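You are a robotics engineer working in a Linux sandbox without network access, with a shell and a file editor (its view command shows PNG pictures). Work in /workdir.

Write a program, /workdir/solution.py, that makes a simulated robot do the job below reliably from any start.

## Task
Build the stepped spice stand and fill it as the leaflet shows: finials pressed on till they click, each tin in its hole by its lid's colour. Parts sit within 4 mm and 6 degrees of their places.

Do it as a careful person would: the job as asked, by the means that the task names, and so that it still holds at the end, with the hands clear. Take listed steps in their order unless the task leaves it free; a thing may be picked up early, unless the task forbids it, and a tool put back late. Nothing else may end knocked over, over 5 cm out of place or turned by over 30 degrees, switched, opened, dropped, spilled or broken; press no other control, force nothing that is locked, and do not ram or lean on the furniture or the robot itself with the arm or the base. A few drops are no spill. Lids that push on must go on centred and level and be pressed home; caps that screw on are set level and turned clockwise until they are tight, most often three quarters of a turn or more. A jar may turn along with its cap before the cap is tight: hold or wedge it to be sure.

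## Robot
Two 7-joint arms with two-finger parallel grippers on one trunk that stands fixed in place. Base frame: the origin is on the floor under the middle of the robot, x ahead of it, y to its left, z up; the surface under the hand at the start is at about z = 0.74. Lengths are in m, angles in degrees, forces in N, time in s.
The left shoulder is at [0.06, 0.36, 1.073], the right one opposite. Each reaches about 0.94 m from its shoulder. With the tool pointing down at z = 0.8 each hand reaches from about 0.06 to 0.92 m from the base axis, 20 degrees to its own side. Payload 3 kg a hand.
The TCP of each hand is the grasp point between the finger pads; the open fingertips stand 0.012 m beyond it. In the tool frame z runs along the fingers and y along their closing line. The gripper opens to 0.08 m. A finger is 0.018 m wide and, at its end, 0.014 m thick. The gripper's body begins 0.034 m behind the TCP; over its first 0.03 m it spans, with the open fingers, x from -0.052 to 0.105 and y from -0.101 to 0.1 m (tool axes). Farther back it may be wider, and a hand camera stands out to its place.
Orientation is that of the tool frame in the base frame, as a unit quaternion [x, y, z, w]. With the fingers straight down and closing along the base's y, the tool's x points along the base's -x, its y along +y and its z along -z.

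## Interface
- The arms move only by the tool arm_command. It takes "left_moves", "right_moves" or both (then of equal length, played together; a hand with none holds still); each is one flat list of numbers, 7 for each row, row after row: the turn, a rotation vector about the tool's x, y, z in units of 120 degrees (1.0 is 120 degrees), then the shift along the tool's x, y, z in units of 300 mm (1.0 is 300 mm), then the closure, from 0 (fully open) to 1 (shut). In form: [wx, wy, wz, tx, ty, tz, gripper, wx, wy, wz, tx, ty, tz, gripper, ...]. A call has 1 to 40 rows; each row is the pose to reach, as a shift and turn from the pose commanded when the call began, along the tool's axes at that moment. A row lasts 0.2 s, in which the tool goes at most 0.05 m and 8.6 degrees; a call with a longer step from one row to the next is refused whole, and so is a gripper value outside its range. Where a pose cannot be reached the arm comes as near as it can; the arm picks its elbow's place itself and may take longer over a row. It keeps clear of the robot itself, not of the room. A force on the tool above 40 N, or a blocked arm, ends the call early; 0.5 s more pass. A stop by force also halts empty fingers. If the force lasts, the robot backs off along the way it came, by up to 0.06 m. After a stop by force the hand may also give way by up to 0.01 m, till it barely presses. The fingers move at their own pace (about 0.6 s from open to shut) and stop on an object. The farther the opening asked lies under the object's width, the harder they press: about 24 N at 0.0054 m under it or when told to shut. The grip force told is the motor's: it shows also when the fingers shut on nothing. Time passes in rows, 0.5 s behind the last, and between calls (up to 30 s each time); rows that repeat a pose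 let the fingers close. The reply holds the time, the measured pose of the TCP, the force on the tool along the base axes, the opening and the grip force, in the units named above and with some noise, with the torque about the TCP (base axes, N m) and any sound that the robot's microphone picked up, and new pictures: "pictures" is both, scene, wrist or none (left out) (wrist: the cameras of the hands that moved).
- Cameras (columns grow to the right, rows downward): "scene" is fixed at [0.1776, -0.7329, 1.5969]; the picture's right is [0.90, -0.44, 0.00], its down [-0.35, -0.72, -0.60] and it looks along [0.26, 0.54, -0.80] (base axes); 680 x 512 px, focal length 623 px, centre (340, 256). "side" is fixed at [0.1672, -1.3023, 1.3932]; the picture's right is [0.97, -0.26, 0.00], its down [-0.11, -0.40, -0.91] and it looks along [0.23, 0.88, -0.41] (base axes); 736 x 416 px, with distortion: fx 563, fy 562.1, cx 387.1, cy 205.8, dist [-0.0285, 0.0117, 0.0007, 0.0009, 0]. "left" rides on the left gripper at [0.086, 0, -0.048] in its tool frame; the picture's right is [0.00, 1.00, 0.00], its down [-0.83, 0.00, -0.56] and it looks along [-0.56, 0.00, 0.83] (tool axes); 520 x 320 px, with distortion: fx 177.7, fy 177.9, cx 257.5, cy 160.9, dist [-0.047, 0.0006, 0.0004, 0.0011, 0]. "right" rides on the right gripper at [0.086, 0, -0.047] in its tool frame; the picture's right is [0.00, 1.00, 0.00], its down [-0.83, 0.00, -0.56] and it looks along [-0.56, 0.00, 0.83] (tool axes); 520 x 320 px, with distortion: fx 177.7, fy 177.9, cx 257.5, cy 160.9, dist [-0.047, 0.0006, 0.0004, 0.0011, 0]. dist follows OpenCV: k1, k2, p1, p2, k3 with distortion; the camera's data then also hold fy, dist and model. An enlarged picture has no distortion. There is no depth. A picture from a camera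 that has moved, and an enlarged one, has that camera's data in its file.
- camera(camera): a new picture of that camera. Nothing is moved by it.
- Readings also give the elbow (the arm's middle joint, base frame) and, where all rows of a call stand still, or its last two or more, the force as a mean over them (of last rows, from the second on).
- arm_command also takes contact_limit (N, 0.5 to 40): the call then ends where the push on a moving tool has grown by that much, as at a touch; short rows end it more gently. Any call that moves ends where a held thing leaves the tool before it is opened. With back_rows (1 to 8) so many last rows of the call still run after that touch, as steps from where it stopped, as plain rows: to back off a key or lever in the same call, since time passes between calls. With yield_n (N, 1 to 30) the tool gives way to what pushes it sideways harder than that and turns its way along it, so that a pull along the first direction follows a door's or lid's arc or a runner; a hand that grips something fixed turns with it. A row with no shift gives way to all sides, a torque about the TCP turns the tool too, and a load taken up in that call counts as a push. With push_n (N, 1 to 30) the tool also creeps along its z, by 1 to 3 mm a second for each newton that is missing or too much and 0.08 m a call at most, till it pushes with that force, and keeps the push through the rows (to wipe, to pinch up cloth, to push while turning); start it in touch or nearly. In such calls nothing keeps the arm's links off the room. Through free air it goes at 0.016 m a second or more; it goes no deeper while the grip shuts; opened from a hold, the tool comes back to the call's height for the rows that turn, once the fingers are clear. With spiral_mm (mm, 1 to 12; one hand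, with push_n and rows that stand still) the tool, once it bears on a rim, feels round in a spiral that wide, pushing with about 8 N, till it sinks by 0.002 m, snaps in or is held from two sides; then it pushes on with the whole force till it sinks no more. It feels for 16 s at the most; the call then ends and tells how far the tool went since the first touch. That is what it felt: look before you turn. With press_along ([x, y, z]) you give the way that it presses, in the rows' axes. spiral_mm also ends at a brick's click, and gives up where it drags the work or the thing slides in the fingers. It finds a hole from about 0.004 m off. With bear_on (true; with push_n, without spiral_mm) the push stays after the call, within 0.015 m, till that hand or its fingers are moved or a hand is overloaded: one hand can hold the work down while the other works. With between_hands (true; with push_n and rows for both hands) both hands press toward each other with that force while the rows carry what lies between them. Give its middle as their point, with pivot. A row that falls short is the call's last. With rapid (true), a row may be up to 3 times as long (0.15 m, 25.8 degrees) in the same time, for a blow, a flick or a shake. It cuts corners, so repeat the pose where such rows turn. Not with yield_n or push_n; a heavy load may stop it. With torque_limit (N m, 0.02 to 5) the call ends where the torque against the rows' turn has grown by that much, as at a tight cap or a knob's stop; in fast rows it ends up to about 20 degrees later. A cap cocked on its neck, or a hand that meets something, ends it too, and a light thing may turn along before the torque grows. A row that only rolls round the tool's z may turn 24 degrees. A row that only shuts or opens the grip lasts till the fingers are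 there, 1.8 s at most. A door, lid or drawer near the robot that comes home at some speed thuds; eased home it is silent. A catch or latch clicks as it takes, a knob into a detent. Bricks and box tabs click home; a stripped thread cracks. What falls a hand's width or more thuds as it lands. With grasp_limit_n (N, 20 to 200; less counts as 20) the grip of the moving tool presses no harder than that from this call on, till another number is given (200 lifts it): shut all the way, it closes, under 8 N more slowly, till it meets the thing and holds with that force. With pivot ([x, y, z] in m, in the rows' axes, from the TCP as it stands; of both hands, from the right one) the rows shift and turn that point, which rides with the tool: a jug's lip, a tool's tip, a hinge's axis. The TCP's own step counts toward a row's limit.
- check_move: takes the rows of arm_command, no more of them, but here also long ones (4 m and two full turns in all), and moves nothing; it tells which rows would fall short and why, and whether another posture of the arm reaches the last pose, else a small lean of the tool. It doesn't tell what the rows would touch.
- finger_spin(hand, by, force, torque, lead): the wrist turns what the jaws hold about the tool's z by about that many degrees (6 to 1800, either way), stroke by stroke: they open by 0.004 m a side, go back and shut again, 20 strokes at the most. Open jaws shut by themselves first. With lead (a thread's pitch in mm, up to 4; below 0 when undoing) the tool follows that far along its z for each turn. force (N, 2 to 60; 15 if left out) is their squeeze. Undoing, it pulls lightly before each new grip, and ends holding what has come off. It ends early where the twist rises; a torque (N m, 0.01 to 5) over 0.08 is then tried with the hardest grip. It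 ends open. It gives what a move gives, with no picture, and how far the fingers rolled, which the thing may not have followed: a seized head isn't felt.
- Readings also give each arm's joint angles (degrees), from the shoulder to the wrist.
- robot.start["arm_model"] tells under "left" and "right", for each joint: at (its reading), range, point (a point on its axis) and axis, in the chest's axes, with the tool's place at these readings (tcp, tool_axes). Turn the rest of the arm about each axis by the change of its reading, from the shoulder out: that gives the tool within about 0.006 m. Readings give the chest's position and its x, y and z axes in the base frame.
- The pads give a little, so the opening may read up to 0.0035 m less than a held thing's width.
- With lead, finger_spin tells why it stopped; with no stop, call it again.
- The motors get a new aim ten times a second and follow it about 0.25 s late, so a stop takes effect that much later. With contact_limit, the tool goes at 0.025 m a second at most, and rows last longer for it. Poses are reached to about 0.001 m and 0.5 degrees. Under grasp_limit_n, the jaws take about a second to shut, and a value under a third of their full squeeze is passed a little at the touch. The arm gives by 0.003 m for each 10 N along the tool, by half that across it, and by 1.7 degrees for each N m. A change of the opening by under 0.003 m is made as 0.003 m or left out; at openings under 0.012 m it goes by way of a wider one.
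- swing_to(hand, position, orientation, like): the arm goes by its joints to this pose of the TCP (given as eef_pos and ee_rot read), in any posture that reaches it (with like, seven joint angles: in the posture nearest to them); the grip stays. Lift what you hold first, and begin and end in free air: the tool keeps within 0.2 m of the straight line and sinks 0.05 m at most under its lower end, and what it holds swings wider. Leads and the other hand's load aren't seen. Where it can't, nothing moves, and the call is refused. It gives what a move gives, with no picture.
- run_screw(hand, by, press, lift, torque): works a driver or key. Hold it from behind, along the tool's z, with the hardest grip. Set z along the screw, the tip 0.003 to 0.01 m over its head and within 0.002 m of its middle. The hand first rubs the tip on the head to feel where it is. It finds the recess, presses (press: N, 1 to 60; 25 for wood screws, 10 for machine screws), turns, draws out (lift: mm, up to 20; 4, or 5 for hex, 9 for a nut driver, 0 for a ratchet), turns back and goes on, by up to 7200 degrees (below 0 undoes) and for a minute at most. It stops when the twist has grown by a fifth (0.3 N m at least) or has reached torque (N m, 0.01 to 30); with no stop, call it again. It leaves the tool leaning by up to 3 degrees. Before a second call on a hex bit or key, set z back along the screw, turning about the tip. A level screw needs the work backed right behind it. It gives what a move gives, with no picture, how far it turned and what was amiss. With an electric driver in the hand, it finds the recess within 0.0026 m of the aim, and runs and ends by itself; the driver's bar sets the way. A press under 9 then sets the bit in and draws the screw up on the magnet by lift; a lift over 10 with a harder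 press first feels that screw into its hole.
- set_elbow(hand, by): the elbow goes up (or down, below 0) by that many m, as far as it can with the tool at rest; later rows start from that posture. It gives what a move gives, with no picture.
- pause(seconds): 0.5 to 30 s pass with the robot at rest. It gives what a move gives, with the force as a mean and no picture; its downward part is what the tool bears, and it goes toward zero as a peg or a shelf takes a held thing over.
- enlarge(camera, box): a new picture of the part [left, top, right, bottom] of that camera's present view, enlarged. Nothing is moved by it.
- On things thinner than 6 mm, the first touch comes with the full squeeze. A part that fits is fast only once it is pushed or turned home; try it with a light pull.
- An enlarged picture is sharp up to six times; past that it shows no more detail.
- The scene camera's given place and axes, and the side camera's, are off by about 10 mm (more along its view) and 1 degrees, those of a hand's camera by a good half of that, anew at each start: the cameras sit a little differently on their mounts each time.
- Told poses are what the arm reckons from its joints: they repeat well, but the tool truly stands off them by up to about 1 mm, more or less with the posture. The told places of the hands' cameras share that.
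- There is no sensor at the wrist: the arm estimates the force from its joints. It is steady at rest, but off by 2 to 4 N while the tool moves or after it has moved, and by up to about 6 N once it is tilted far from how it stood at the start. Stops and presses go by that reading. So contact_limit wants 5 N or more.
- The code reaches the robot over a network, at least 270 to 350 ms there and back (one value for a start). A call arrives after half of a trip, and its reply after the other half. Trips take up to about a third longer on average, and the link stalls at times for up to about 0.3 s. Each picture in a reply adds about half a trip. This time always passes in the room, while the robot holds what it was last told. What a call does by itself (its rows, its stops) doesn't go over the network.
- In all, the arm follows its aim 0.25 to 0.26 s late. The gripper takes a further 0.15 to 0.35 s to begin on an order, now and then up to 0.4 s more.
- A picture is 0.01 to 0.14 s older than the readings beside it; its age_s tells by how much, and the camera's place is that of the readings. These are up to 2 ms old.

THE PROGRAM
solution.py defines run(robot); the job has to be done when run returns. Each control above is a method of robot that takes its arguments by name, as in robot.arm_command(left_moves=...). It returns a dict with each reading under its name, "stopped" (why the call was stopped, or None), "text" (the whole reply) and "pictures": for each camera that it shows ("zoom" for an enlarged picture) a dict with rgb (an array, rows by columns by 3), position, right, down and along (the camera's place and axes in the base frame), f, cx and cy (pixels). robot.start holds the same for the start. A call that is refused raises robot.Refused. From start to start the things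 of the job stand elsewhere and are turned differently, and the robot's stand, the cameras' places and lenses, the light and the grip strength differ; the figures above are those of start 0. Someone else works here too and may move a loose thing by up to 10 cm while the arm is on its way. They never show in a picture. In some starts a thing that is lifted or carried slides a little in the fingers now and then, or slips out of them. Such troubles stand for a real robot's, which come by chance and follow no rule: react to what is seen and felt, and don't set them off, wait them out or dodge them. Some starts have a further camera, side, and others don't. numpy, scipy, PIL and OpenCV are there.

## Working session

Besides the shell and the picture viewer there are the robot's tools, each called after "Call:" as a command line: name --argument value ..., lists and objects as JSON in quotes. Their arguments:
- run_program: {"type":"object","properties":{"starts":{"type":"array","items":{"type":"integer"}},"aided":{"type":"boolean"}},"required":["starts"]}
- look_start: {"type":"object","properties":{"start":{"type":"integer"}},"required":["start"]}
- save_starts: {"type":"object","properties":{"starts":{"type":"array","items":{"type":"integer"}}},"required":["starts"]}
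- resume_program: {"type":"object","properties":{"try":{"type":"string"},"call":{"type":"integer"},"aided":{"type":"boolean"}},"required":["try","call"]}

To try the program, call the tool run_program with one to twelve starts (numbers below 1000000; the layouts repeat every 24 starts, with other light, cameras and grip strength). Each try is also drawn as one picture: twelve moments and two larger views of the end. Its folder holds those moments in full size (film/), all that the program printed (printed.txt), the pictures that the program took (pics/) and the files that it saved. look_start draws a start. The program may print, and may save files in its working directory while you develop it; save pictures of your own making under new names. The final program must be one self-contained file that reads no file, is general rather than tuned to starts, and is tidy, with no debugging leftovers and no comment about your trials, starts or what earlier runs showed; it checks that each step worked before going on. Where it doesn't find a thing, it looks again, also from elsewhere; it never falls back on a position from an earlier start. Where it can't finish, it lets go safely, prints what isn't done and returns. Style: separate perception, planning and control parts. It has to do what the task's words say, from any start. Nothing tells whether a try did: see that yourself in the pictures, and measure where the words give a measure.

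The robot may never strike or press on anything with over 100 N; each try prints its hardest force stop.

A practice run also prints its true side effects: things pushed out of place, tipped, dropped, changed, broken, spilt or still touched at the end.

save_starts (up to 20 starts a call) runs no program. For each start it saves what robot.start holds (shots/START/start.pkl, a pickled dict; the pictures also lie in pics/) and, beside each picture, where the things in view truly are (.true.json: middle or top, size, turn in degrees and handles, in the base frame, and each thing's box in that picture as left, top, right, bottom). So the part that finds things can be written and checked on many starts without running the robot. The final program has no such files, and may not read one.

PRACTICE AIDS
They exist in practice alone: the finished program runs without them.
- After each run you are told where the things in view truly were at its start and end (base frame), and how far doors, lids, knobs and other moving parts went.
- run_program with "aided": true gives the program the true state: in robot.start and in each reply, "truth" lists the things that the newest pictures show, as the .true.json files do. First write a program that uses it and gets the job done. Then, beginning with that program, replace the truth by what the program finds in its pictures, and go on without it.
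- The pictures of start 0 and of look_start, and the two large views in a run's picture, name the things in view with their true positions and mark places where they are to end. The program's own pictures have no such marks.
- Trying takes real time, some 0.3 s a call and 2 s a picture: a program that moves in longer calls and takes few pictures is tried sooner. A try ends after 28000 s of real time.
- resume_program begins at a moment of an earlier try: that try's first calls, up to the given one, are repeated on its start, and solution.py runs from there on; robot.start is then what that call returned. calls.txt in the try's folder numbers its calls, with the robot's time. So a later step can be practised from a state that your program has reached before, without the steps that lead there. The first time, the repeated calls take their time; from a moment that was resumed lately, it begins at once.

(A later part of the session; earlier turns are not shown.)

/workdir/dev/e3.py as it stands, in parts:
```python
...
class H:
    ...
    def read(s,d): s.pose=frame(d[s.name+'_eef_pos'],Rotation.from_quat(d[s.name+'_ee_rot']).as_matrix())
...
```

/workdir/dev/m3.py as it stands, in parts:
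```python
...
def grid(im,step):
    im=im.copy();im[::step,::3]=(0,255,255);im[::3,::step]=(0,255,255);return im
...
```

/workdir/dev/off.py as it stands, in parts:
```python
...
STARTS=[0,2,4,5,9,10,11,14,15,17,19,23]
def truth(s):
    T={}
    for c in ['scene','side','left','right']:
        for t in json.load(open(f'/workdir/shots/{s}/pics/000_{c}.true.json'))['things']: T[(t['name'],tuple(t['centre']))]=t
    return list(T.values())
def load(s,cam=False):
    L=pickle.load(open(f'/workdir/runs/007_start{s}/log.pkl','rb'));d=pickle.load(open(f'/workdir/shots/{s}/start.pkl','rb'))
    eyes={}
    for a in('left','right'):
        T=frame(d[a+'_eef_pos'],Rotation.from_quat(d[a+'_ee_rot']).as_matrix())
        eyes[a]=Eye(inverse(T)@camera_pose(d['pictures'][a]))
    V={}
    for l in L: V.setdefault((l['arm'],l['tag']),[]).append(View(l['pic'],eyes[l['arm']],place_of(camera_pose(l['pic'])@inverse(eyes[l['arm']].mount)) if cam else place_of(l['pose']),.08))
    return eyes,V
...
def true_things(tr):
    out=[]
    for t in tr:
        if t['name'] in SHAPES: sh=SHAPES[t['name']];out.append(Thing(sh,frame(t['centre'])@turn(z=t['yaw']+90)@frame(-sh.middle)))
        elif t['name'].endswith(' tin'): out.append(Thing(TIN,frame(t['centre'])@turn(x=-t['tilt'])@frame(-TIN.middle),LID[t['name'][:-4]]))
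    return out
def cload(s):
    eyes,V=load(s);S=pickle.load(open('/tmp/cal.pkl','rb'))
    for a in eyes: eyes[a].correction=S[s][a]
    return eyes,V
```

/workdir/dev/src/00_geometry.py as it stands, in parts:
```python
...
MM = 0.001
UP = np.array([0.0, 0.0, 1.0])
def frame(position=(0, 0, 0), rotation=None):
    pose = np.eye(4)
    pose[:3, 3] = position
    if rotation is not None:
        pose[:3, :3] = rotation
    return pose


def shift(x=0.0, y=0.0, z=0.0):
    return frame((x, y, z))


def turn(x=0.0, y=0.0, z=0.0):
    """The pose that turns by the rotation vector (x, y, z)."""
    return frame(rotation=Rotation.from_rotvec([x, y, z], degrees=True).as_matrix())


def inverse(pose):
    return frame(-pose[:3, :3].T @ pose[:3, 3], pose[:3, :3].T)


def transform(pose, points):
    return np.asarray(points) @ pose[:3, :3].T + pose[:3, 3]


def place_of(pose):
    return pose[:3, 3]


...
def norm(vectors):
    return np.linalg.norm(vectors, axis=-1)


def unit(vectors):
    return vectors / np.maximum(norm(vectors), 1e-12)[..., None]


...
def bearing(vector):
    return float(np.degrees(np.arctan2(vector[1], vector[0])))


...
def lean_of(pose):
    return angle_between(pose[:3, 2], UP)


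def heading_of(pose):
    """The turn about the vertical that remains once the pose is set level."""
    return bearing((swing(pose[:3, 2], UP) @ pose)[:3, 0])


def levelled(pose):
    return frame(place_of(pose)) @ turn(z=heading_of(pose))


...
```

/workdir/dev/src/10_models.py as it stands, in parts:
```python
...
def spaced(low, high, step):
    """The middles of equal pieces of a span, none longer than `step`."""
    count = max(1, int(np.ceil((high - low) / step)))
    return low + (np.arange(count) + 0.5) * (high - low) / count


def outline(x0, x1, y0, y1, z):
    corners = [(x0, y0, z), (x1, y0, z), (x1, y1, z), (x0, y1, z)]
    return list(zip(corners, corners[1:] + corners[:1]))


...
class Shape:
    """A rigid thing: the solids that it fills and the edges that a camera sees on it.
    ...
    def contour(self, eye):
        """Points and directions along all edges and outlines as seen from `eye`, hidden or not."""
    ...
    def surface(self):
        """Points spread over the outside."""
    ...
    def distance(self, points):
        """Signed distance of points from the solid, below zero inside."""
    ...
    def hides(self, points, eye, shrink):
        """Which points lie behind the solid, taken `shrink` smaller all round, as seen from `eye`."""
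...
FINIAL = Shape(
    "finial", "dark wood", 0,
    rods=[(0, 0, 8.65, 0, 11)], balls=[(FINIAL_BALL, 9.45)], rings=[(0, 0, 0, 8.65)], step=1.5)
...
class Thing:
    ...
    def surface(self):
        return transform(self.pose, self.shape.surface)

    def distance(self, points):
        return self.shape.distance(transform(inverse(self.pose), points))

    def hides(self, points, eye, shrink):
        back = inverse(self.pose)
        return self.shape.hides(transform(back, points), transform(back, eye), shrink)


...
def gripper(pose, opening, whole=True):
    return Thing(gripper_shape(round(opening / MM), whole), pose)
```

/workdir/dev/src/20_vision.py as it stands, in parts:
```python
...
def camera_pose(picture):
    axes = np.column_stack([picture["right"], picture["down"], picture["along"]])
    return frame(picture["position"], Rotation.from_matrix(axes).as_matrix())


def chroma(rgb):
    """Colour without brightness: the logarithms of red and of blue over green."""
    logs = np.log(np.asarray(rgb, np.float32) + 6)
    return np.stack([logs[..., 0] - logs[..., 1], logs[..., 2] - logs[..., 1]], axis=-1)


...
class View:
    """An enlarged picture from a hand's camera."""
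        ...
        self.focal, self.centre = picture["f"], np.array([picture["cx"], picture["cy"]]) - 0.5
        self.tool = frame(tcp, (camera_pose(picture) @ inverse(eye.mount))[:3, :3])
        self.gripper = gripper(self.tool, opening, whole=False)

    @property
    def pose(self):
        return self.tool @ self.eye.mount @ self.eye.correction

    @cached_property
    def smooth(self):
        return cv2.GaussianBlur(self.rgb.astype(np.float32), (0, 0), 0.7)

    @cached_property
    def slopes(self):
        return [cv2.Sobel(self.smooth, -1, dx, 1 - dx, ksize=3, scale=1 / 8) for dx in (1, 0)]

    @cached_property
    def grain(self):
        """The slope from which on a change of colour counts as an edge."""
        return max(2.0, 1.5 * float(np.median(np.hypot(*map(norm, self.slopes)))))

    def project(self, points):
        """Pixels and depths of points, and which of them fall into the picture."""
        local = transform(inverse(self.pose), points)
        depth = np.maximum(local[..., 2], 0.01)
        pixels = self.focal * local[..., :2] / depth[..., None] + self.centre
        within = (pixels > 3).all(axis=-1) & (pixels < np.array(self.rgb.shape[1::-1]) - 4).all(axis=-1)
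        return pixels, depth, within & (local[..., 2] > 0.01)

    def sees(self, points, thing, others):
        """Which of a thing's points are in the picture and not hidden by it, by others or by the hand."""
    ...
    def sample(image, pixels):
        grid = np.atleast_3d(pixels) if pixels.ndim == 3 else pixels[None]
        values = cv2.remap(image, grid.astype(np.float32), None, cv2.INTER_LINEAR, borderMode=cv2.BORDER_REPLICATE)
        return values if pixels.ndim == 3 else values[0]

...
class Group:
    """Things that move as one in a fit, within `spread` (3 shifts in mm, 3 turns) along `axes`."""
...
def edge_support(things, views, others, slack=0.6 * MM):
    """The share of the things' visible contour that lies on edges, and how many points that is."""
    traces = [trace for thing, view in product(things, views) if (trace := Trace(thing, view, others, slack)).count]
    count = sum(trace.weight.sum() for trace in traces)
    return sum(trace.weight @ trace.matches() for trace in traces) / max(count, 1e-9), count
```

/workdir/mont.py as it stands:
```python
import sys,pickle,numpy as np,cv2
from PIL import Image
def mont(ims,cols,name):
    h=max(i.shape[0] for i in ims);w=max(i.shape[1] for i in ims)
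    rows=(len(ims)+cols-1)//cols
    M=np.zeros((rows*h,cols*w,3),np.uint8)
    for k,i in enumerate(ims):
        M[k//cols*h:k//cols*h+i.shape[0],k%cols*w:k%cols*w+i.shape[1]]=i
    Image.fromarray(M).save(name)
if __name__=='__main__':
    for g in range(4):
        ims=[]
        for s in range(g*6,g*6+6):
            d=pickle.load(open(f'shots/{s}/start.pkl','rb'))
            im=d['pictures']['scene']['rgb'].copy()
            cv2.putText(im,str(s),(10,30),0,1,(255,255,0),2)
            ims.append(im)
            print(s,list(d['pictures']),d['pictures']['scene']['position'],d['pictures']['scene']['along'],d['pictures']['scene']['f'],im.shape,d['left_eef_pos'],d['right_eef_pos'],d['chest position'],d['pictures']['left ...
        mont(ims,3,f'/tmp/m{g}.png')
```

```bash
cd /workdir/dev; cat > src/30_search.py <<'E'

# ======================================================================================
# Perception: finding things, their colours and the ground
# ======================================================================================

# Colours as (red over green, blue over green, brightness), all logarithms; skins also have a spread.
SKINS = {
    "wood": ((0.30, -0.43, 4.5), (0.17, 0.20, 1.5)),
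    "dark wood": ((0.27, -0.12, 3.9), (0.17, 0.20, 0.8)),
    "label": ((0.08, -0.16, 4.9), (0.15, 0.17, 1.2)),
    "mat": ((-0.27, -0.06, 4.3), (0.17, 0.17, 1.2)),
}
LIDS = {
    "green": (-0.44, -0.60, 4.2), "brown": (0.22, -0.19, 4.5), "red": (0.73, -0.09, 4.6), "teal": (-0.75, -0.08, 4.4),
    "blue": (-0.13, 0.37, 4.6), "orange": (0.56, -0.56, 4.6), "yellow": (0.18, -1.15, 4.8), "black": (0.01, -0.04, 4.15),
    "white": (0.03, -0.07, 5.15), "purple": (0.35, 0.37, 4.5),
}
CELL, LAYER, WAYS = 2.5 * MM, 6 * MM, 12

# The ways in which a thing may rest, each with the turn about the vertical after which it looks the same.
RESTS = {
    PLINTH: [(frame(), 180)],
    SIDE: [(frame(), 360), (turn(x=90), 360), (turn(x=-90), 360)],
    RISER: [(frame(), 180), (turn(y=90), 180)],
    RAIL: [(frame(), 180)],
    FINIAL: [(frame(), 0), (turn(x=88), 360)],
    TIN: [(frame(), 0), (turn(x=90), 360)],
}


def tint(rgb):
    rgb = np.asarray(rgb, np.float32)
    return np.concatenate([chroma(rgb), np.log(rgb.mean(axis=-1, keepdims=True) + 6)], axis=-1)


def likeness(tints, skin):
    middle, spread = SKINS[skin]
    return 1 / (1 + norm((tints - np.float32(middle)) / np.float32(spread)) ** 6)


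def skin_points(thing):
    """Where a thing shows its skin: all over, or for a tin on its label."""
    points = thing.shape.surface
    if thing.shape is TIN:
        points = points[(points[:, 2] > 19 * MM) & (points[:, 2] < 53 * MM)]
    return transform(thing.pose, points)


def tints_on(points, thing, views, others):
    seen = [(view, points[view.sees(points, thing, others)]) for view in views]
    return np.vstack([np.empty((0, 3))] + [tint(view.sample(view.smooth, view.project(p)[0])) for view, p in seen if len(p)])


def lid_tint(tin, views, others):
    points = TIN.surface[TIN.surface[:, 2] > 67 * MM]
    tints = tints_on(transform(tin.pose, points), tin, views, others)
    return np.median(tints, axis=0) if len(tints) > 5 else None


def name_colours(tints):
    """A different lid colour for each tint, the likeliest all in all, and how far each is from its colour."""
    misses = norm((np.array(tints)[:, None] - np.array(list(LIDS.values()))) * (1, 1, 0.4))
    rows, columns = linear_sum_assignment(misses ** 2)
    return [list(LIDS)[k] for k in columns], misses[rows, columns]


def credit(thing, views, others):
    """From 0 to 1, how well the pictures bear a thing out by its edges and its skin."""
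    support, count = edge_support([thing], views, others)
    tints = tints_on(skin_points(thing), thing, views, others)
    skin = (likeness(tints, thing.shape.skin).sum() + 2) / (len(tints) + 2)
    return support * min(1.0, skin / 0.6) * min(1.0, count / 12)


def overlap(a, b):
    """How deep two things lie in one another."""
    if norm(a.middle - b.middle) > a.shape.radius + b.shape.radius:
        return 0.0
    return max(0.0, -a.distance(np.vstack([b.surface, b.middle])).min(), -b.distance(np.vstack([a.surface, a.middle])).min())


@cache
def stencil(shape, rest):
    """A resting thing seen from above: its pose, points on its edges with their bearings, points on its skin."""
    thing = Thing(shape, RESTS[shape][rest][0] @ frame(-shape.middle))
    thing.pose = shift(z=-thing.surface[:, 2].min()) @ thing.pose
    eye = np.array([0.001, 0.002, 10.0])
    points, ways = shape.contour(transform(inverse(thing.pose), eye))
    points, ways = transform(thing.pose, points), ways @ thing.pose[:3, :3].T
    keep = ~thing.hides(points + 0.8 * MM * (UP - unit(points * (1, 1, 0))) + MM * UP, eye, 0.1 * MM) & (abs(ways[:, 2]) < 0.8)
    points, bearings = points[keep], np.degrees(np.arctan2(ways[keep, 1], ways[keep, 0]))
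    skin = skin_points(thing)
    skin = skin[~thing.hides(skin + MM * UP, eye, 0.1 * MM) & (thing.distance(skin + MM * UP) > 0.6 * MM)]
    few, fewer = (np.random.default_rng(0).permutation(len(p))[:most] for p, most in ((points, 64), (skin, 20)))
    return thing.pose, points[few], bearings[few], skin[fewer]


class TopView:
    """Several views laid over each other on level planes, where whatever lies in a plane comes out sharp."""

    def __init__(self, views, middle, half):
        self.views, self.layers = views, {}
        spans = [np.arange(m - h, m + h, CELL) for m, h in zip(middle, half)]
        self.grid = np.stack(np.meshgrid(*spans, indexing="ij"), axis=-1)

    def pictures(self, z):
        """Each view's colours on the plane at height z, and where it sees that plane."""
        for view in self.views:
            pixels, _, within = view.project(np.dstack([self.grid, np.full(self.grid.shape[:2], z)]))
            seen = cv2.erode((within & (view.sample(view.hand_mask, pixels) == 0)).astype(np.uint8), np.ones((3, 3)))
            yield view.sample(view.coarse, pixels), seen.astype(np.float32)

    def layer(self, z):
        """Maps of the plane nearest to z: one for each bearing of an edge, one for each skin."""
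        level = round(z / LAYER)
        if level not in self.layers:
            sums, weight = 0.0, 0.3
            for rgb, seen in self.pictures(level * LAYER):
                gx, gy = (cv2.Sobel(np.log(rgb + 10), -1, dy, 1 - dy, ksize=3, scale=1 / 8) for dy in (0, 1))
                xx, yy, xy = (gx * gx).sum(axis=2), (gy * gy).sum(axis=2), (gx * gy).sum(axis=2)
                maps = [(yy - xx) / (xx + yy + 0.004), -2 * xy / (xx + yy + 0.004)]
                sums = sums + seen * np.array(maps + [likeness(tint(rgb), skin) for skin in SKINS])
                weight = weight + seen
            cos, sin, *skins = sums / weight
            doubled = np.linspace(0, 2 * np.pi, WAYS, endpoint=False).tolist()
            self.layers[level] = [cos * np.cos(t).item() + sin * np.sin(t).item() for t in doubled], dict(zip(SKINS, skins))
        return self.layers[level]

    def gather(self, maps, offsets):
        """The mean of the maps, each read at its offset from every cell."""
        total, size = np.zeros(self.grid.shape[:2], np.float32), self.grid.shape[:2]
        for source, cells in zip(maps, np.round(offsets[:, :2] / CELL).astype(int)):
            into = tuple(slice(max(0, -c), max(0, n - max(0, c))) for c, n in zip(cells, size))
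            total[into] += source[tuple(slice(max(0, c), max(0, n + min(0, c))) for c, n in zip(cells, size))]
        return total / len(offsets)

    def guesses(self, shape, rest, ground, most):
        """The likeliest poses, with their scores, of a thing that rests so at the height `ground`."""
        pose, points, bearings, skin = stencil(shape, rest)
        period = RESTS[shape][rest][1]
        headings = spaced(0, period, min(np.degrees(1.6 * CELL / shape.radius), 15)) if period else [0.0]
        best, which = np.zeros(self.grid.shape[:2], np.float32), np.zeros(self.grid.shape[:2])
        for heading in headings:
            ways = np.round((bearings + heading) * WAYS / 180).astype(int) % WAYS
            score = self.gather([self.layer(ground + p[2])[0][k] for p, k in zip(points, ways)], transform(turn(z=heading), points))
            if len(skin):
                maps = [self.layer(ground + p[2])[1][shape.skin] for p in skin]
                score *= 0.2 + 0.8 * self.gather(maps, transform(turn(z=heading), skin))
            which[score > best] = heading
            best = np.maximum(best, score)
        peaks = np.argwhere((best == cv2.dilate(best, np.ones((7, 7)))) & (best > 0.08))
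        peaks = sorted(map(tuple, peaks), key=lambda cell: -best[cell])[:most]
        return [(best[cell], shift(*self.grid[cell], ground) @ turn(z=which[cell]) @ pose) for cell in peaks]
E
python3 - <<'E'
import re
p='/workdir/dev/src/20_vision.py';s=open(p).read()
s=s.replace('''    @cached_property
    def slopes(self):''','''    @cached_property
    def coarse(self):
        return cv2.GaussianBlur(self.smooth, (0, 0), self.focal / 400)

    @cached_property
    def hand_mask(self):
        mask = np.zeros(self.rgb.shape[:2], np.uint8)
        for box in self.gripper.shape.boxes:
            corners = np.array(list(product(*(box.reshape(3, 2) + (-2 * MM, 2 * MM)))))
            pixels = self.project(transform(self.tool, corners))[0]
            cv2.fillConvexPoly(mask, cv2.convexHull(pixels.round().astype(np.int32)), 255)
        return mask

    @cached_property
    def slopes(self):''')
open(p,'w').write(s)
E
cat > t3.py <<'E'
from off import *
s=int(sys.argv[1])
eyes,V=cload(s);th=true_things(truth(s));P=[t for t in th if t.shape is PLINTH][0]
views=V['right','zone']+V['left','zone']+V['right','over']
t0=time.time();tv=TopView(views,P.middle[:2]+(.08,-.04),(.27,.52))
for sh in RESTS:
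  for r in range(len(RESTS[sh])):
    for g in (.752,.74):
        t0=time.time();G=tv.guesses(sh,r,g,14 if sh is TIN else 6)
        o=[]
        for sc,p in G:
            t=Thing(sh,p);d=min([norm(t.middle-u.middle) for u in th if u.shape is sh]+[1])
            o.append(f"{sc:.2f}{'*' if d<.008 else '+' if d<.02 else ''}")
        print(sh.name,r,g,f'{time.time()-t0:.1f}s',len(stencil(sh,r)[1]),len(stencil(sh,r)[3]),*o)
ims=[]
for z in (.752,.786,.832):
    W,S=tv.layer(z);ims+=[np.dstack([np.clip(W[k],0,1)*255 for k in(0,4,8)]).astype(np.uint8),(np.dstack([S['wood'],S['mat'],S['dark wood']])*255).astype(np.uint8)]
mont([cv2.resize(i,None,fx=1.7,fy=1.7) for i in ims],2,'/tmp/a.png')
E
python3 t3.py 5
```

```text
plinth 0 0.752 0.9s 64 20 0.49* 0.37+ 0.35+ 0.31 0.29 0.25
plinth 0 0.74 0.6s 64 20 0.42+ 0.34+ 0.29 0.27 0.23 0.22
stepped side 0 0.752 1.5s 64 20 0.35* 0.32* 0.27+ 0.27 0.26 0.25
stepped side 0 0.74 1.6s 64 20 0.32+ 0.32+ 0.28+ 0.28 0.27 0.26
stepped side 1 0.752 1.0s 64 20 0.26 0.24 0.21 0.21 0.21 0.20
stepped side 1 0.74 1.0s 64 20 0.23 0.22 0.20 0.20 0.20 0.19
stepped side 2 0.752 0.4s 64 20 0.20 0.19 0.19 0.18 0.18 0.17
stepped side 2 0.74 0.4s 64 20 0.19 0.18 0.18 0.17 0.17 0.17
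riser block 0 0.752 0.3s 64 20 0.49* 0.41 0.41 0.40 0.40 0.37
riser block 0 0.74 0.3s 64 20 0.43 0.41 0.41 0.39 0.38 0.37
riser block 1 0.752 0.3s 64 20 0.35 0.34 0.33 0.33 0.32 0.32
riser block 1 0.74 0.3s 64 20 0.36 0.36 0.33 0.32 0.30 0.30
holed rail 0 0.752 0.4s 64 20 0.68* 0.64* 0.44 0.42 0.42 0.40
holed rail 0 0.74 0.4s 64 20 0.65+ 0.59+ 0.44 0.40 0.38 0.37
finial 0 0.752 0.0s 0 20
finial 0 0.74 0.0s 0 20
finial 1 0.752 0.0s 11 20 0.47 0.47 0.45 0.45 0.44 0.43
finial 1 0.74 0.0s 11 20 0.47 0.45 0.43 0.42 0.40 0.39
tin 0 0.752 0.0s 38 0 0.76* 0.70* 0.70* 0.69* 0.68* 0.65* 0.53* 0.53 0.53* 0.47 0.47 0.46 0.45 0.45
tin 0 0.74 0.3s 38 0 0.68+ 0.62+ 0.59+ 0.56+ 0.55+ 0.52+ 0.52+ 0.51 0.48 0.47 0.47+ 0.46 0.46 0.44
tin 1 0.752 0.3s 64 20 0.43 0.38 0.36 0.36 0.35 0.35 0.34 0.34 0.34 0.34 0.34 0.33 0.33 0.32
tin 1 0.74 0.2s 64 20 0.47* 0.45* 0.40 0.40 0.38 0.38 0.38 0.37 0.37 0.37 0.36 0.35 0.35 0.35/workdir/dev/src/30_search.py:135: RuntimeWarning: invalid value encountered in divide
  return total / len(offsets)
```

View /tmp/a.png

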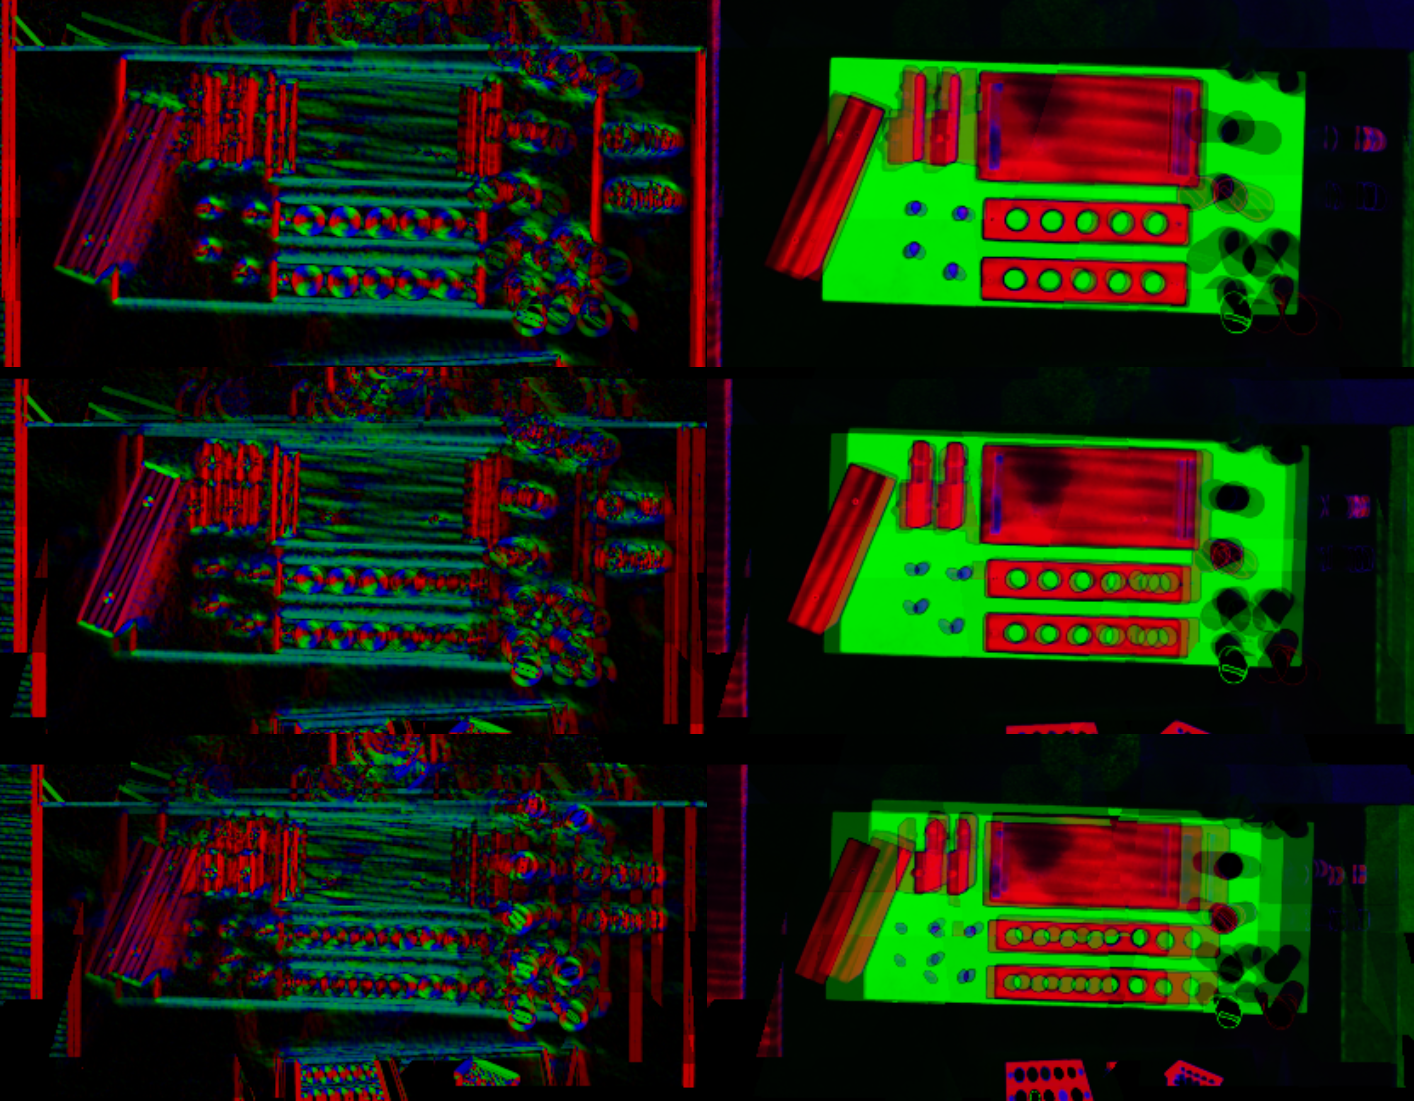

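```bash
cd /workdir/dev; python3 - <<'E'
p='/workdir/dev/src/30_search.py';s=open(p).read()
s=s.replace('''    keep = ~thing.hides(points + 0.8 * MM * (UP - unit(points * (1, 1, 0))) + MM * UP, eye, 0.1 * MM) & (abs(ways[:, 2]) < 0.8)
    points, bearings = points[keep], np.degrees(np.arctan2(ways[keep, 1], ways[keep, 0]))
    skin = skin_points(thing)
    skin = skin[~thing.hides(skin + MM * UP, eye, 0.1 * MM) & (thing.distance(skin + MM * UP) > 0.6 * MM)]
''','''    gaps = points[None] - points[:, None]
    covered = ((norm(gaps[..., :2]) < 0.7 * shape.step + 0.8 * MM) & (gaps[..., 2] > 4 * MM)).any(axis=1)
    keep = ~covered & ~thing.hides(points, eye, 0.4 * MM) & (abs(ways[:, 2]) < 0.8)
    points, bearings = points[keep], np.degrees(np.arctan2(ways[keep, 1], ways[keep, 0]))
    skin = skin_points(thing)
    skin = skin[~thing.hides(skin + MM * UP, eye, 0.1 * MM) & (thing.distance(skin + MM * UP) > 0.6 * MM)]
''')
s=s.replace('''                maps = [(yy - xx) / (xx + yy + 0.004), -2 * xy / (xx + yy + 0.004)]
''','''                ridge = (xx + yy) / (cv2.dilate(xx + yy, np.ones((5, 5))) + 1e-6)
                maps = [np.sqrt(ridge) * part / (xx + yy + 0.012) for part in (yy - xx, -2 * xy)]
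''')
open(p,'w').write(s)
E
python3 t3.py 5;python3 t3.py 11
```

```text
plinth 0 0.752 1.1s 64 20 0.37* 0.28+ 0.26+ 0.22 0.21 0.18
plinth 0 0.74 0.7s 64 20 0.25+ 0.22 0.18 0.17 0.17 0.17
stepped side 0 0.752 1.7s 64 20 0.32* 0.27* 0.20+ 0.16 0.16 0.15
stepped side 0 0.74 1.6s 64 20 0.27+ 0.23+ 0.20 0.16 0.16+ 0.16
stepped side 1 0.752 0.7s 64 20 0.16 0.14 0.13 0.13 0.13 0.13
stepped side 1 0.74 1.0s 64 20 0.14 0.13 0.12 0.12 0.12 0.11
stepped side 2 0.752 0.4s 64 20 0.16 0.15 0.15 0.13 0.13 0.13
stepped side 2 0.74 0.4s 64 20 0.15 0.13 0.13 0.12 0.12 0.12
riser block 0 0.752 0.3s 64 20 0.36* 0.28 0.28 0.27 0.27 0.26+
riser block 0 0.74 0.3s 64 20 0.32 0.30 0.28 0.28 0.25 0.25
riser block 1 0.752 0.4s 64 20 0.24 0.22 0.22 0.22 0.22 0.21
riser block 1 0.74 0.3s 64 20 0.25 0.24 0.24 0.21 0.19 0.19
holed rail 0 0.752 0.4s 64 20 0.48* 0.48* 0.32 0.31 0.30 0.29
holed rail 0 0.74 0.4s 64 20 0.48+ 0.43+ 0.31 0.29 0.28 0.27
finial 0 0.752 0.0s 40 20 0.24 0.19 0.18 0.15 0.15 0.14
finial 0 0.74 0.0s 40 20 0.33 0.31 0.27 0.20 0.13 0.12
finial 1 0.752 0.1s 52 20 0.22 0.19 0.19 0.19 0.18 0.17
finial 1 0.74 0.1s 52 20 0.21 0.20 0.20 0.18 0.17 0.15
tin 0 0.752 0.0s 38 0 0.50* 0.47* 0.46* 0.45* 0.41* 0.37* 0.35* 0.33 0.31 0.30* 0.30 0.29 0.28 0.27
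tin 0 0.74 0.3s 38 0 0.38+ 0.38+ 0.38+ 0.37+ 0.35+ 0.33+ 0.32+ 0.31 0.30 0.29+ 0.28 0.28 0.28 0.27
tin 1 0.752 0.3s 64 20 0.25+ 0.22+ 0.18 0.17 0.17 0.16 0.14 0.14 0.14 0.14 0.13 0.13 0.13 0.13
tin 1 0.74 0.3s 64 20 0.32* 0.31* 0.19 0.18 0.17 0.17 0.16 0.16 0.16 0.15 0.14 0.14 0.14 0.14
plinth 0 0.752 1.1s 64 20 0.53* 0.36+ 0.33+ 0.31+ 0.30 0.29
plinth 0 0.74 0.8s 64 20 0.31+ 0.25 0.24 0.22 0.21 0.20
stepped side 0 0.752 1.8s 64 20 0.41* 0.36* 0.21 0.21 0.21 0.21
stepped side 0 0.74 1.8s 64 20 0.30+ 0.29+ 0.25 0.23 0.22 0.22+
stepped side 1 0.752 0.8s 64 20 0.19 0.18 0.18 0.17 0.17 0.17
stepped side 1 0.74 1.1s 64 20 0.16 0.16 0.16 0.16 0.15 0.15
stepped side 2 0.752 0.4s 64 20 0.20 0.20 0.17 0.17 0.16 0.15
stepped side 2 0.74 0.4s 64 20 0.19 0.18 0.18 0.15 0.15 0.14
riser block 0 0.752 0.3s 64 20 0.59* 0.34 0.34 0.33 0.32 0.31
riser block 0 0.74 0.3s 64 20 0.39 0.36 0.36 0.35 0.35 0.34
riser block 1 0.752 0.4s 64 20 0.34+ 0.33+ 0.26 0.25 0.25 0.25
riser block 1 0.74 0.4s 64 20 0.31 0.30 0.30 0.29 0.28 0.27
holed rail 0 0.752 0.4s 64 20 0.64* 0.62* 0.43 0.40 0.38 0.37
holed rail 0 0.74 0.4s 64 20 0.48+ 0.42+ 0.33 0.32 0.30 0.27
finial 0 0.752 0.0s 40 20 0.27 0.25 0.21 0.20 0.19 0.18
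finial 0 0.74 0.0s 40 20 0.29 0.29 0.26 0.26 0.14 0.14
finial 1 0.752 0.1s 52 20 0.27 0.25 0.22 0.22 0.19 0.18
finial 1 0.74 0.1s 52 20 0.25 0.25 0.22 0.22 0.21 0.17
tin 0 0.752 0.0s 38 0 0.58* 0.57* 0.56* 0.53* 0.52* 0.51* 0.50* 0.48* 0.35* 0.34 0.29 0.29 0.28 0.27
tin 0 0.74 0.3s 38 0 0.37+ 0.36+ 0.34+ 0.33 0.33 0.32+ 0.32+ 0.32+ 0.31 0.30 0.29 0.29 0.29 0.28+
tin 1 0.752 0.2s 64 20 0.17 0.17 0.16 0.16 0.16+ 0.16 0.16 0.16 0.16 0.15 0.15 0.15 0.15 0.15
tin 1 0.74 0.3s 64 20 0.21* 0.19+ 0.18 0.18 0.17 0.17 0.17 0.17 0.16 0.16 0.16 0.16 0.16 0.16
```

View /tmp/a.png

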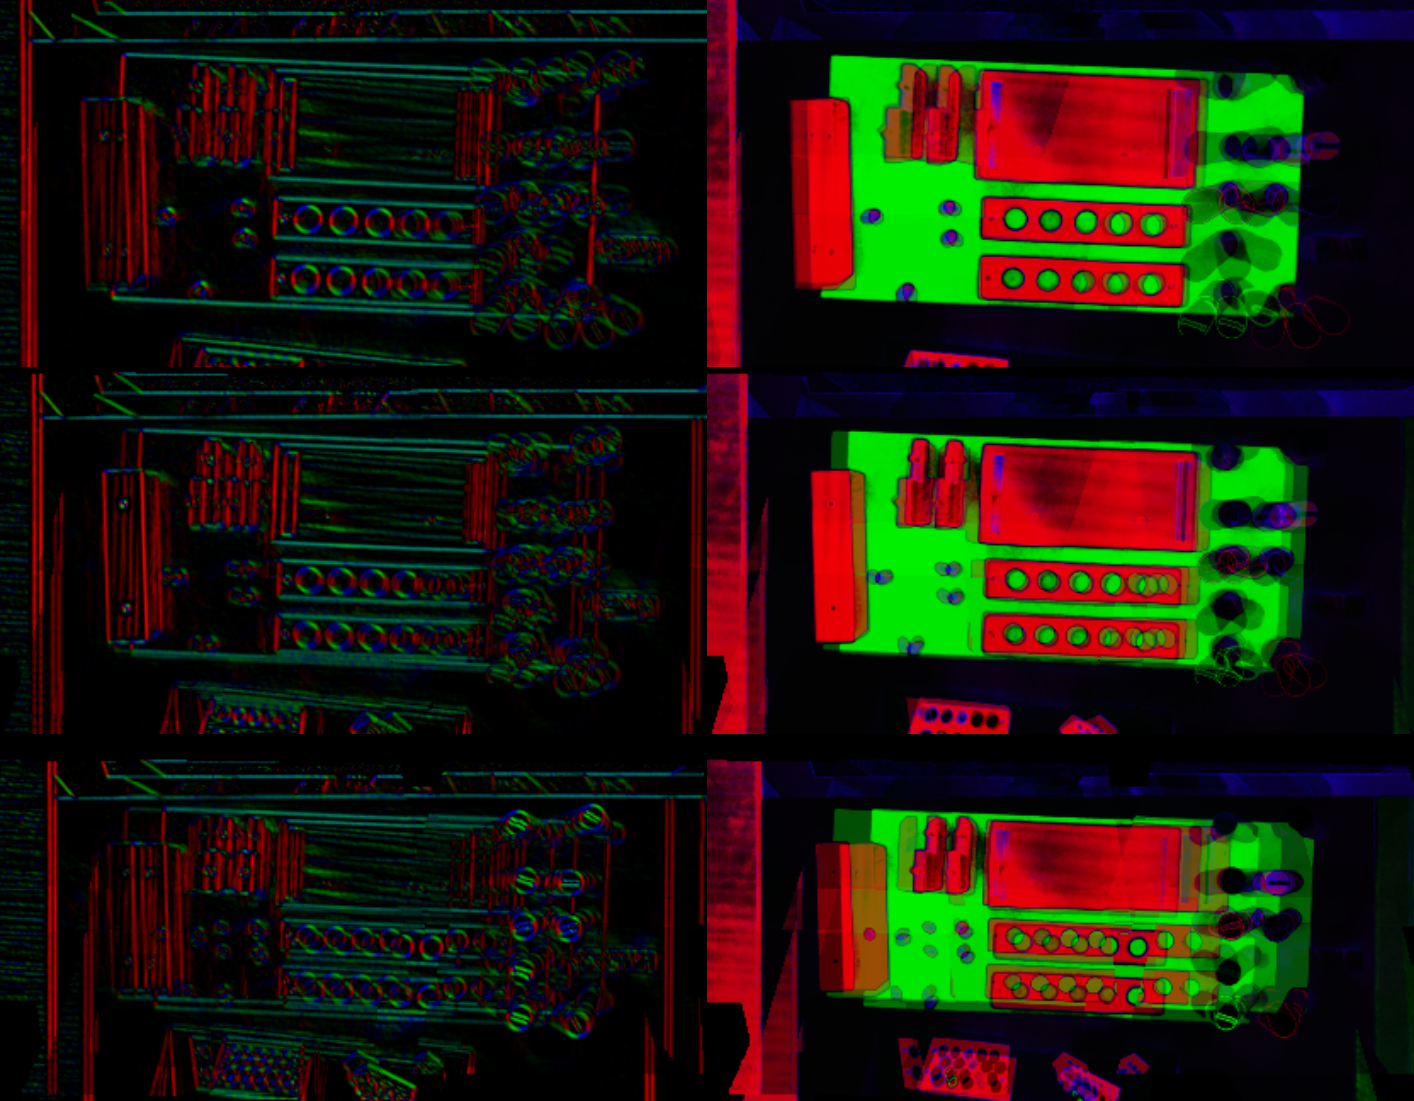

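```bash
cd /workdir/dev; cat > t4.py <<'E'
from off import *
from scipy.optimize import minimize
ims=[]
for s in (0,5,11,17):
    eyes,V=cload(s);th=true_things(truth(s));P=[t for t in th if t.shape is PLINTH][0]
    v0=V['right','leaf'][0];vs=[V['right','zone'][1],V['right','over'][0],V['left','zone'][1],V['left','cal'][0]]+V['right','cal']
    def plane(q): return levelled(P.pose)@shift(q[0],0,-.012)@turn(z=q[2])@turn(y=-q[1])
    def rect(v,q,st=.001,xr=(-.01,.15),yr=(-.33,.14)):
        a,b=np.meshgrid(np.arange(*xr,st)[::-1],np.arange(*yr,st)[::-1],indexing='ij')
        px,_,w=v.project(transform(plane(q),np.dstack([a,b,0*a])))
        return v.sample(v.smooth,px),w&(v.sample(v.hand_mask,px)==0)
    def cost(q):
        A,m=rect(v0,q,.002,(.02,.1),(-.3,.1));c=0;n=0
        for v in vs:
            B,k=rect(v,q,.002,(.02,.1),(-.3,.1));k=k&m
            if k.sum()>300: c+=k.sum()*np.corrcoef(A[k][:,2],B[k][:,2])[0,1];n+=k.sum()
        return -c/n
    r=min((minimize(cost,[x,67,0],method='Nelder-Mead',options=dict(initial_simplex=np.array([x,67,0])+np.r_[np.zeros((1,3)),np.diag([.01,3,2])])) for x in(.31,.32,.33)),key=lambda r:r.fun)
    print(s,r.x,r.fun)
    im=rect(v0,r.x,.0004,(-.01,.2))[0].astype(np.uint8).copy()
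    for y in np.arange(-.32,.14,.02): u=int(round((.14-y)/.0004))-1;im[::4,u]=(0,200,255);cv2.putText(im,str(round(y*1000)),(u-12,12),0,.35,(255,0,0))
    for x in np.arange(0,.2,.02): u=int(round((.2-x)/.0004))-1;im[u,::4]=(0,200,255);cv2.putText(im,str(round(x*1000)),(0,u),0,.35,(255,0,0))
    ims.append(im)
mont(ims[:2],1,'/tmp/a.png')
E
python3 t4.py
```

```text
0 [ 0.337 65.743  4.513] -0.9852438616154775
5 [ 0.354 71.947  4.943] -0.9929847905584815
11 [ 0.336 62.184 -2.882] -0.952208035873822
17 [ 0.317 58.657 -3.204] -0.9912239007628745
```

View /tmp/a.png

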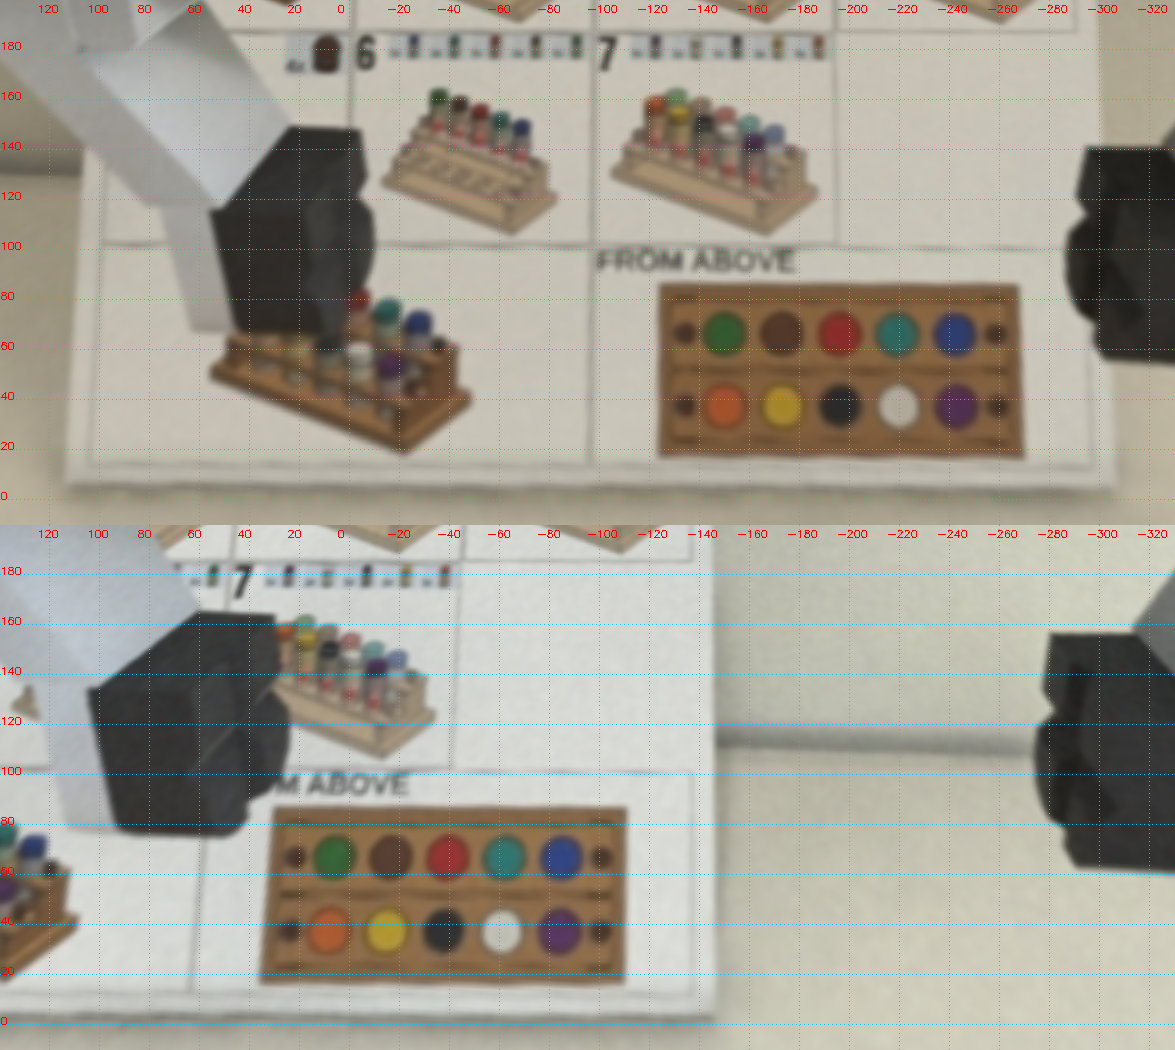

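```bash
cd /workdir/dev; cat > t5.py <<'E'
from off import *
def mk(k):
    return Shape('leaflet','wood',360,boxes=[(-47,330,-109,310,-3,0)],lines=outline(-75*k,75*k,-160*k,160*k,0),rings=[(x*k,y*k,0,18.3*k) for x in(-31,31) for y in HOLE_YS],step=3)
ims=[]
for s in STARTS:
    eyes,V=cload(s);th=true_things(truth(s));P=[t for t in th if t.shape is PLINTH][0]
    vs=V['right','leaf']+[V['right','zone'][1],V['right','over'][0],V['left','zone'][1],V['left','zone'][3]]+V['right','cal']+V['left','cal']
    sh=mk(.457);best=None
    tv=TopView(V['right','leaf'][:1],P.middle[:2]+(.36,-.1),(.06,.3))
    m=tv.layer(.74+.045)[1]['wood'];m=cv2.morphologyEx((m>.4).astype(np.uint8),cv2.MORPH_CLOSE,np.ones((9,9)))
    n,lab,st,ce=cv2.connectedComponentsWithStats(m);k=1+np.argmin(ce[1:,0]+1000*(st[1:,4]<250));c=tv.grid[int(ce[k][1]),int(ce[k][0])]
    for yaw in(-5,0,5):
      for dy in(-.012,0,.012):
        t=Thing(sh,shift(c[0],c[1]+dy,.785)@turn(z=yaw)@turn(y=-62));fit([Group([t],(10,10,10,5,5,5))],vs,th,.005)
        sup=edge_support([t],vs,th)
        if best is None or sup[0]>best[0][0]: best=sup,t
    t=best[1];o=[]
    for k in(.445,.45,.455,.46,.465):
        u=Thing(mk(k),t.pose);fit([Group([u],(10,10,10,5,5,5))],vs,th,.002);o.append((edge_support([u],vs,th,.0003)[0],k,u))
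    sup,k,t=max(o,key=lambda q:q[0])
    print(s,round(sup,2),k,place_of(inverse(levelled(P.pose))@t.pose)*1e3,'lean',round(lean_of(t.pose),1),'yaw',round(bearing(t.pose[:3,0]),1),round(heading_of(P.pose),1))
    d=pickle.load(open(f'/workdir/shots/{s}/start.pkl','rb'))['pictures']['scene']
    a,b=np.meshgrid(np.arange(-.08,.4,.0012)[::-1],np.arange(-.2,.4,.0012)[::-1],indexing='ij')
    X=transform(inverse(camera_pose(d))@t.pose,np.dstack([a,b,0*a]));px=d['f']*X[...,:2]/X[...,2:]+[d['cx'],d['cy']]
    im=View.sample(d['rgb'],px).copy()
    for x in np.arange(-.05,.4,.05): im[int((.4-x)/.0012),::4]=(255,0,0)
    for y in np.arange(-.15,.4,.05): im[::4,int((.4-y)/.0012)]=(255,0,0)
    ims.append(im)
mont(ims[:6],3,'/tmp/a.png')
E
python3 t5.py
```

```text
0 0.94 0.455 [ 373.247 -194.466   35.229] lean 59.8 yaw 1.9 -2.0
2 0.97 0.46 [ 349.669 -198.283   32.318] lean 59.4 yaw 4.5 3.0
4 0.97 0.46 [ 369.946 -101.695   33.312] lean 60.8 yaw -1.7 0.0
5 0.92 0.455 [376.831 -36.186  34.369] lean 60.1 yaw 2.7 -2.0
9 0.93 0.465 [ 354.927 -143.63    29.249] lean 59.2 yaw -0.7 -1.0
10 0.32 0.455 [ 326.632 -158.594   46.768] lean 54.6 yaw -4.3 -1.0
11 0.93 0.46 [ 352.415 -172.503   32.587] lean 60.3 yaw -6.6 -3.0
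14 0.91 0.455 [ 333.063 -203.473   33.415] lean 59.5 yaw 1.2 1.0
15 0.91 0.455 [ 328.041 -172.818   35.111] lean 59.2 yaw 2.6 1.0
17 0.95 0.46 [ 333.22  -137.348   31.9  ] lean 59.3 yaw -4.1 0.0
19 0.88 0.455 [348.278 -87.453  33.013] lean 58.4 yaw -3.5 0.0
23 0.85 0.45 [365.771  -4.542  33.229] lean 58.4 yaw 0.5 2.0
```

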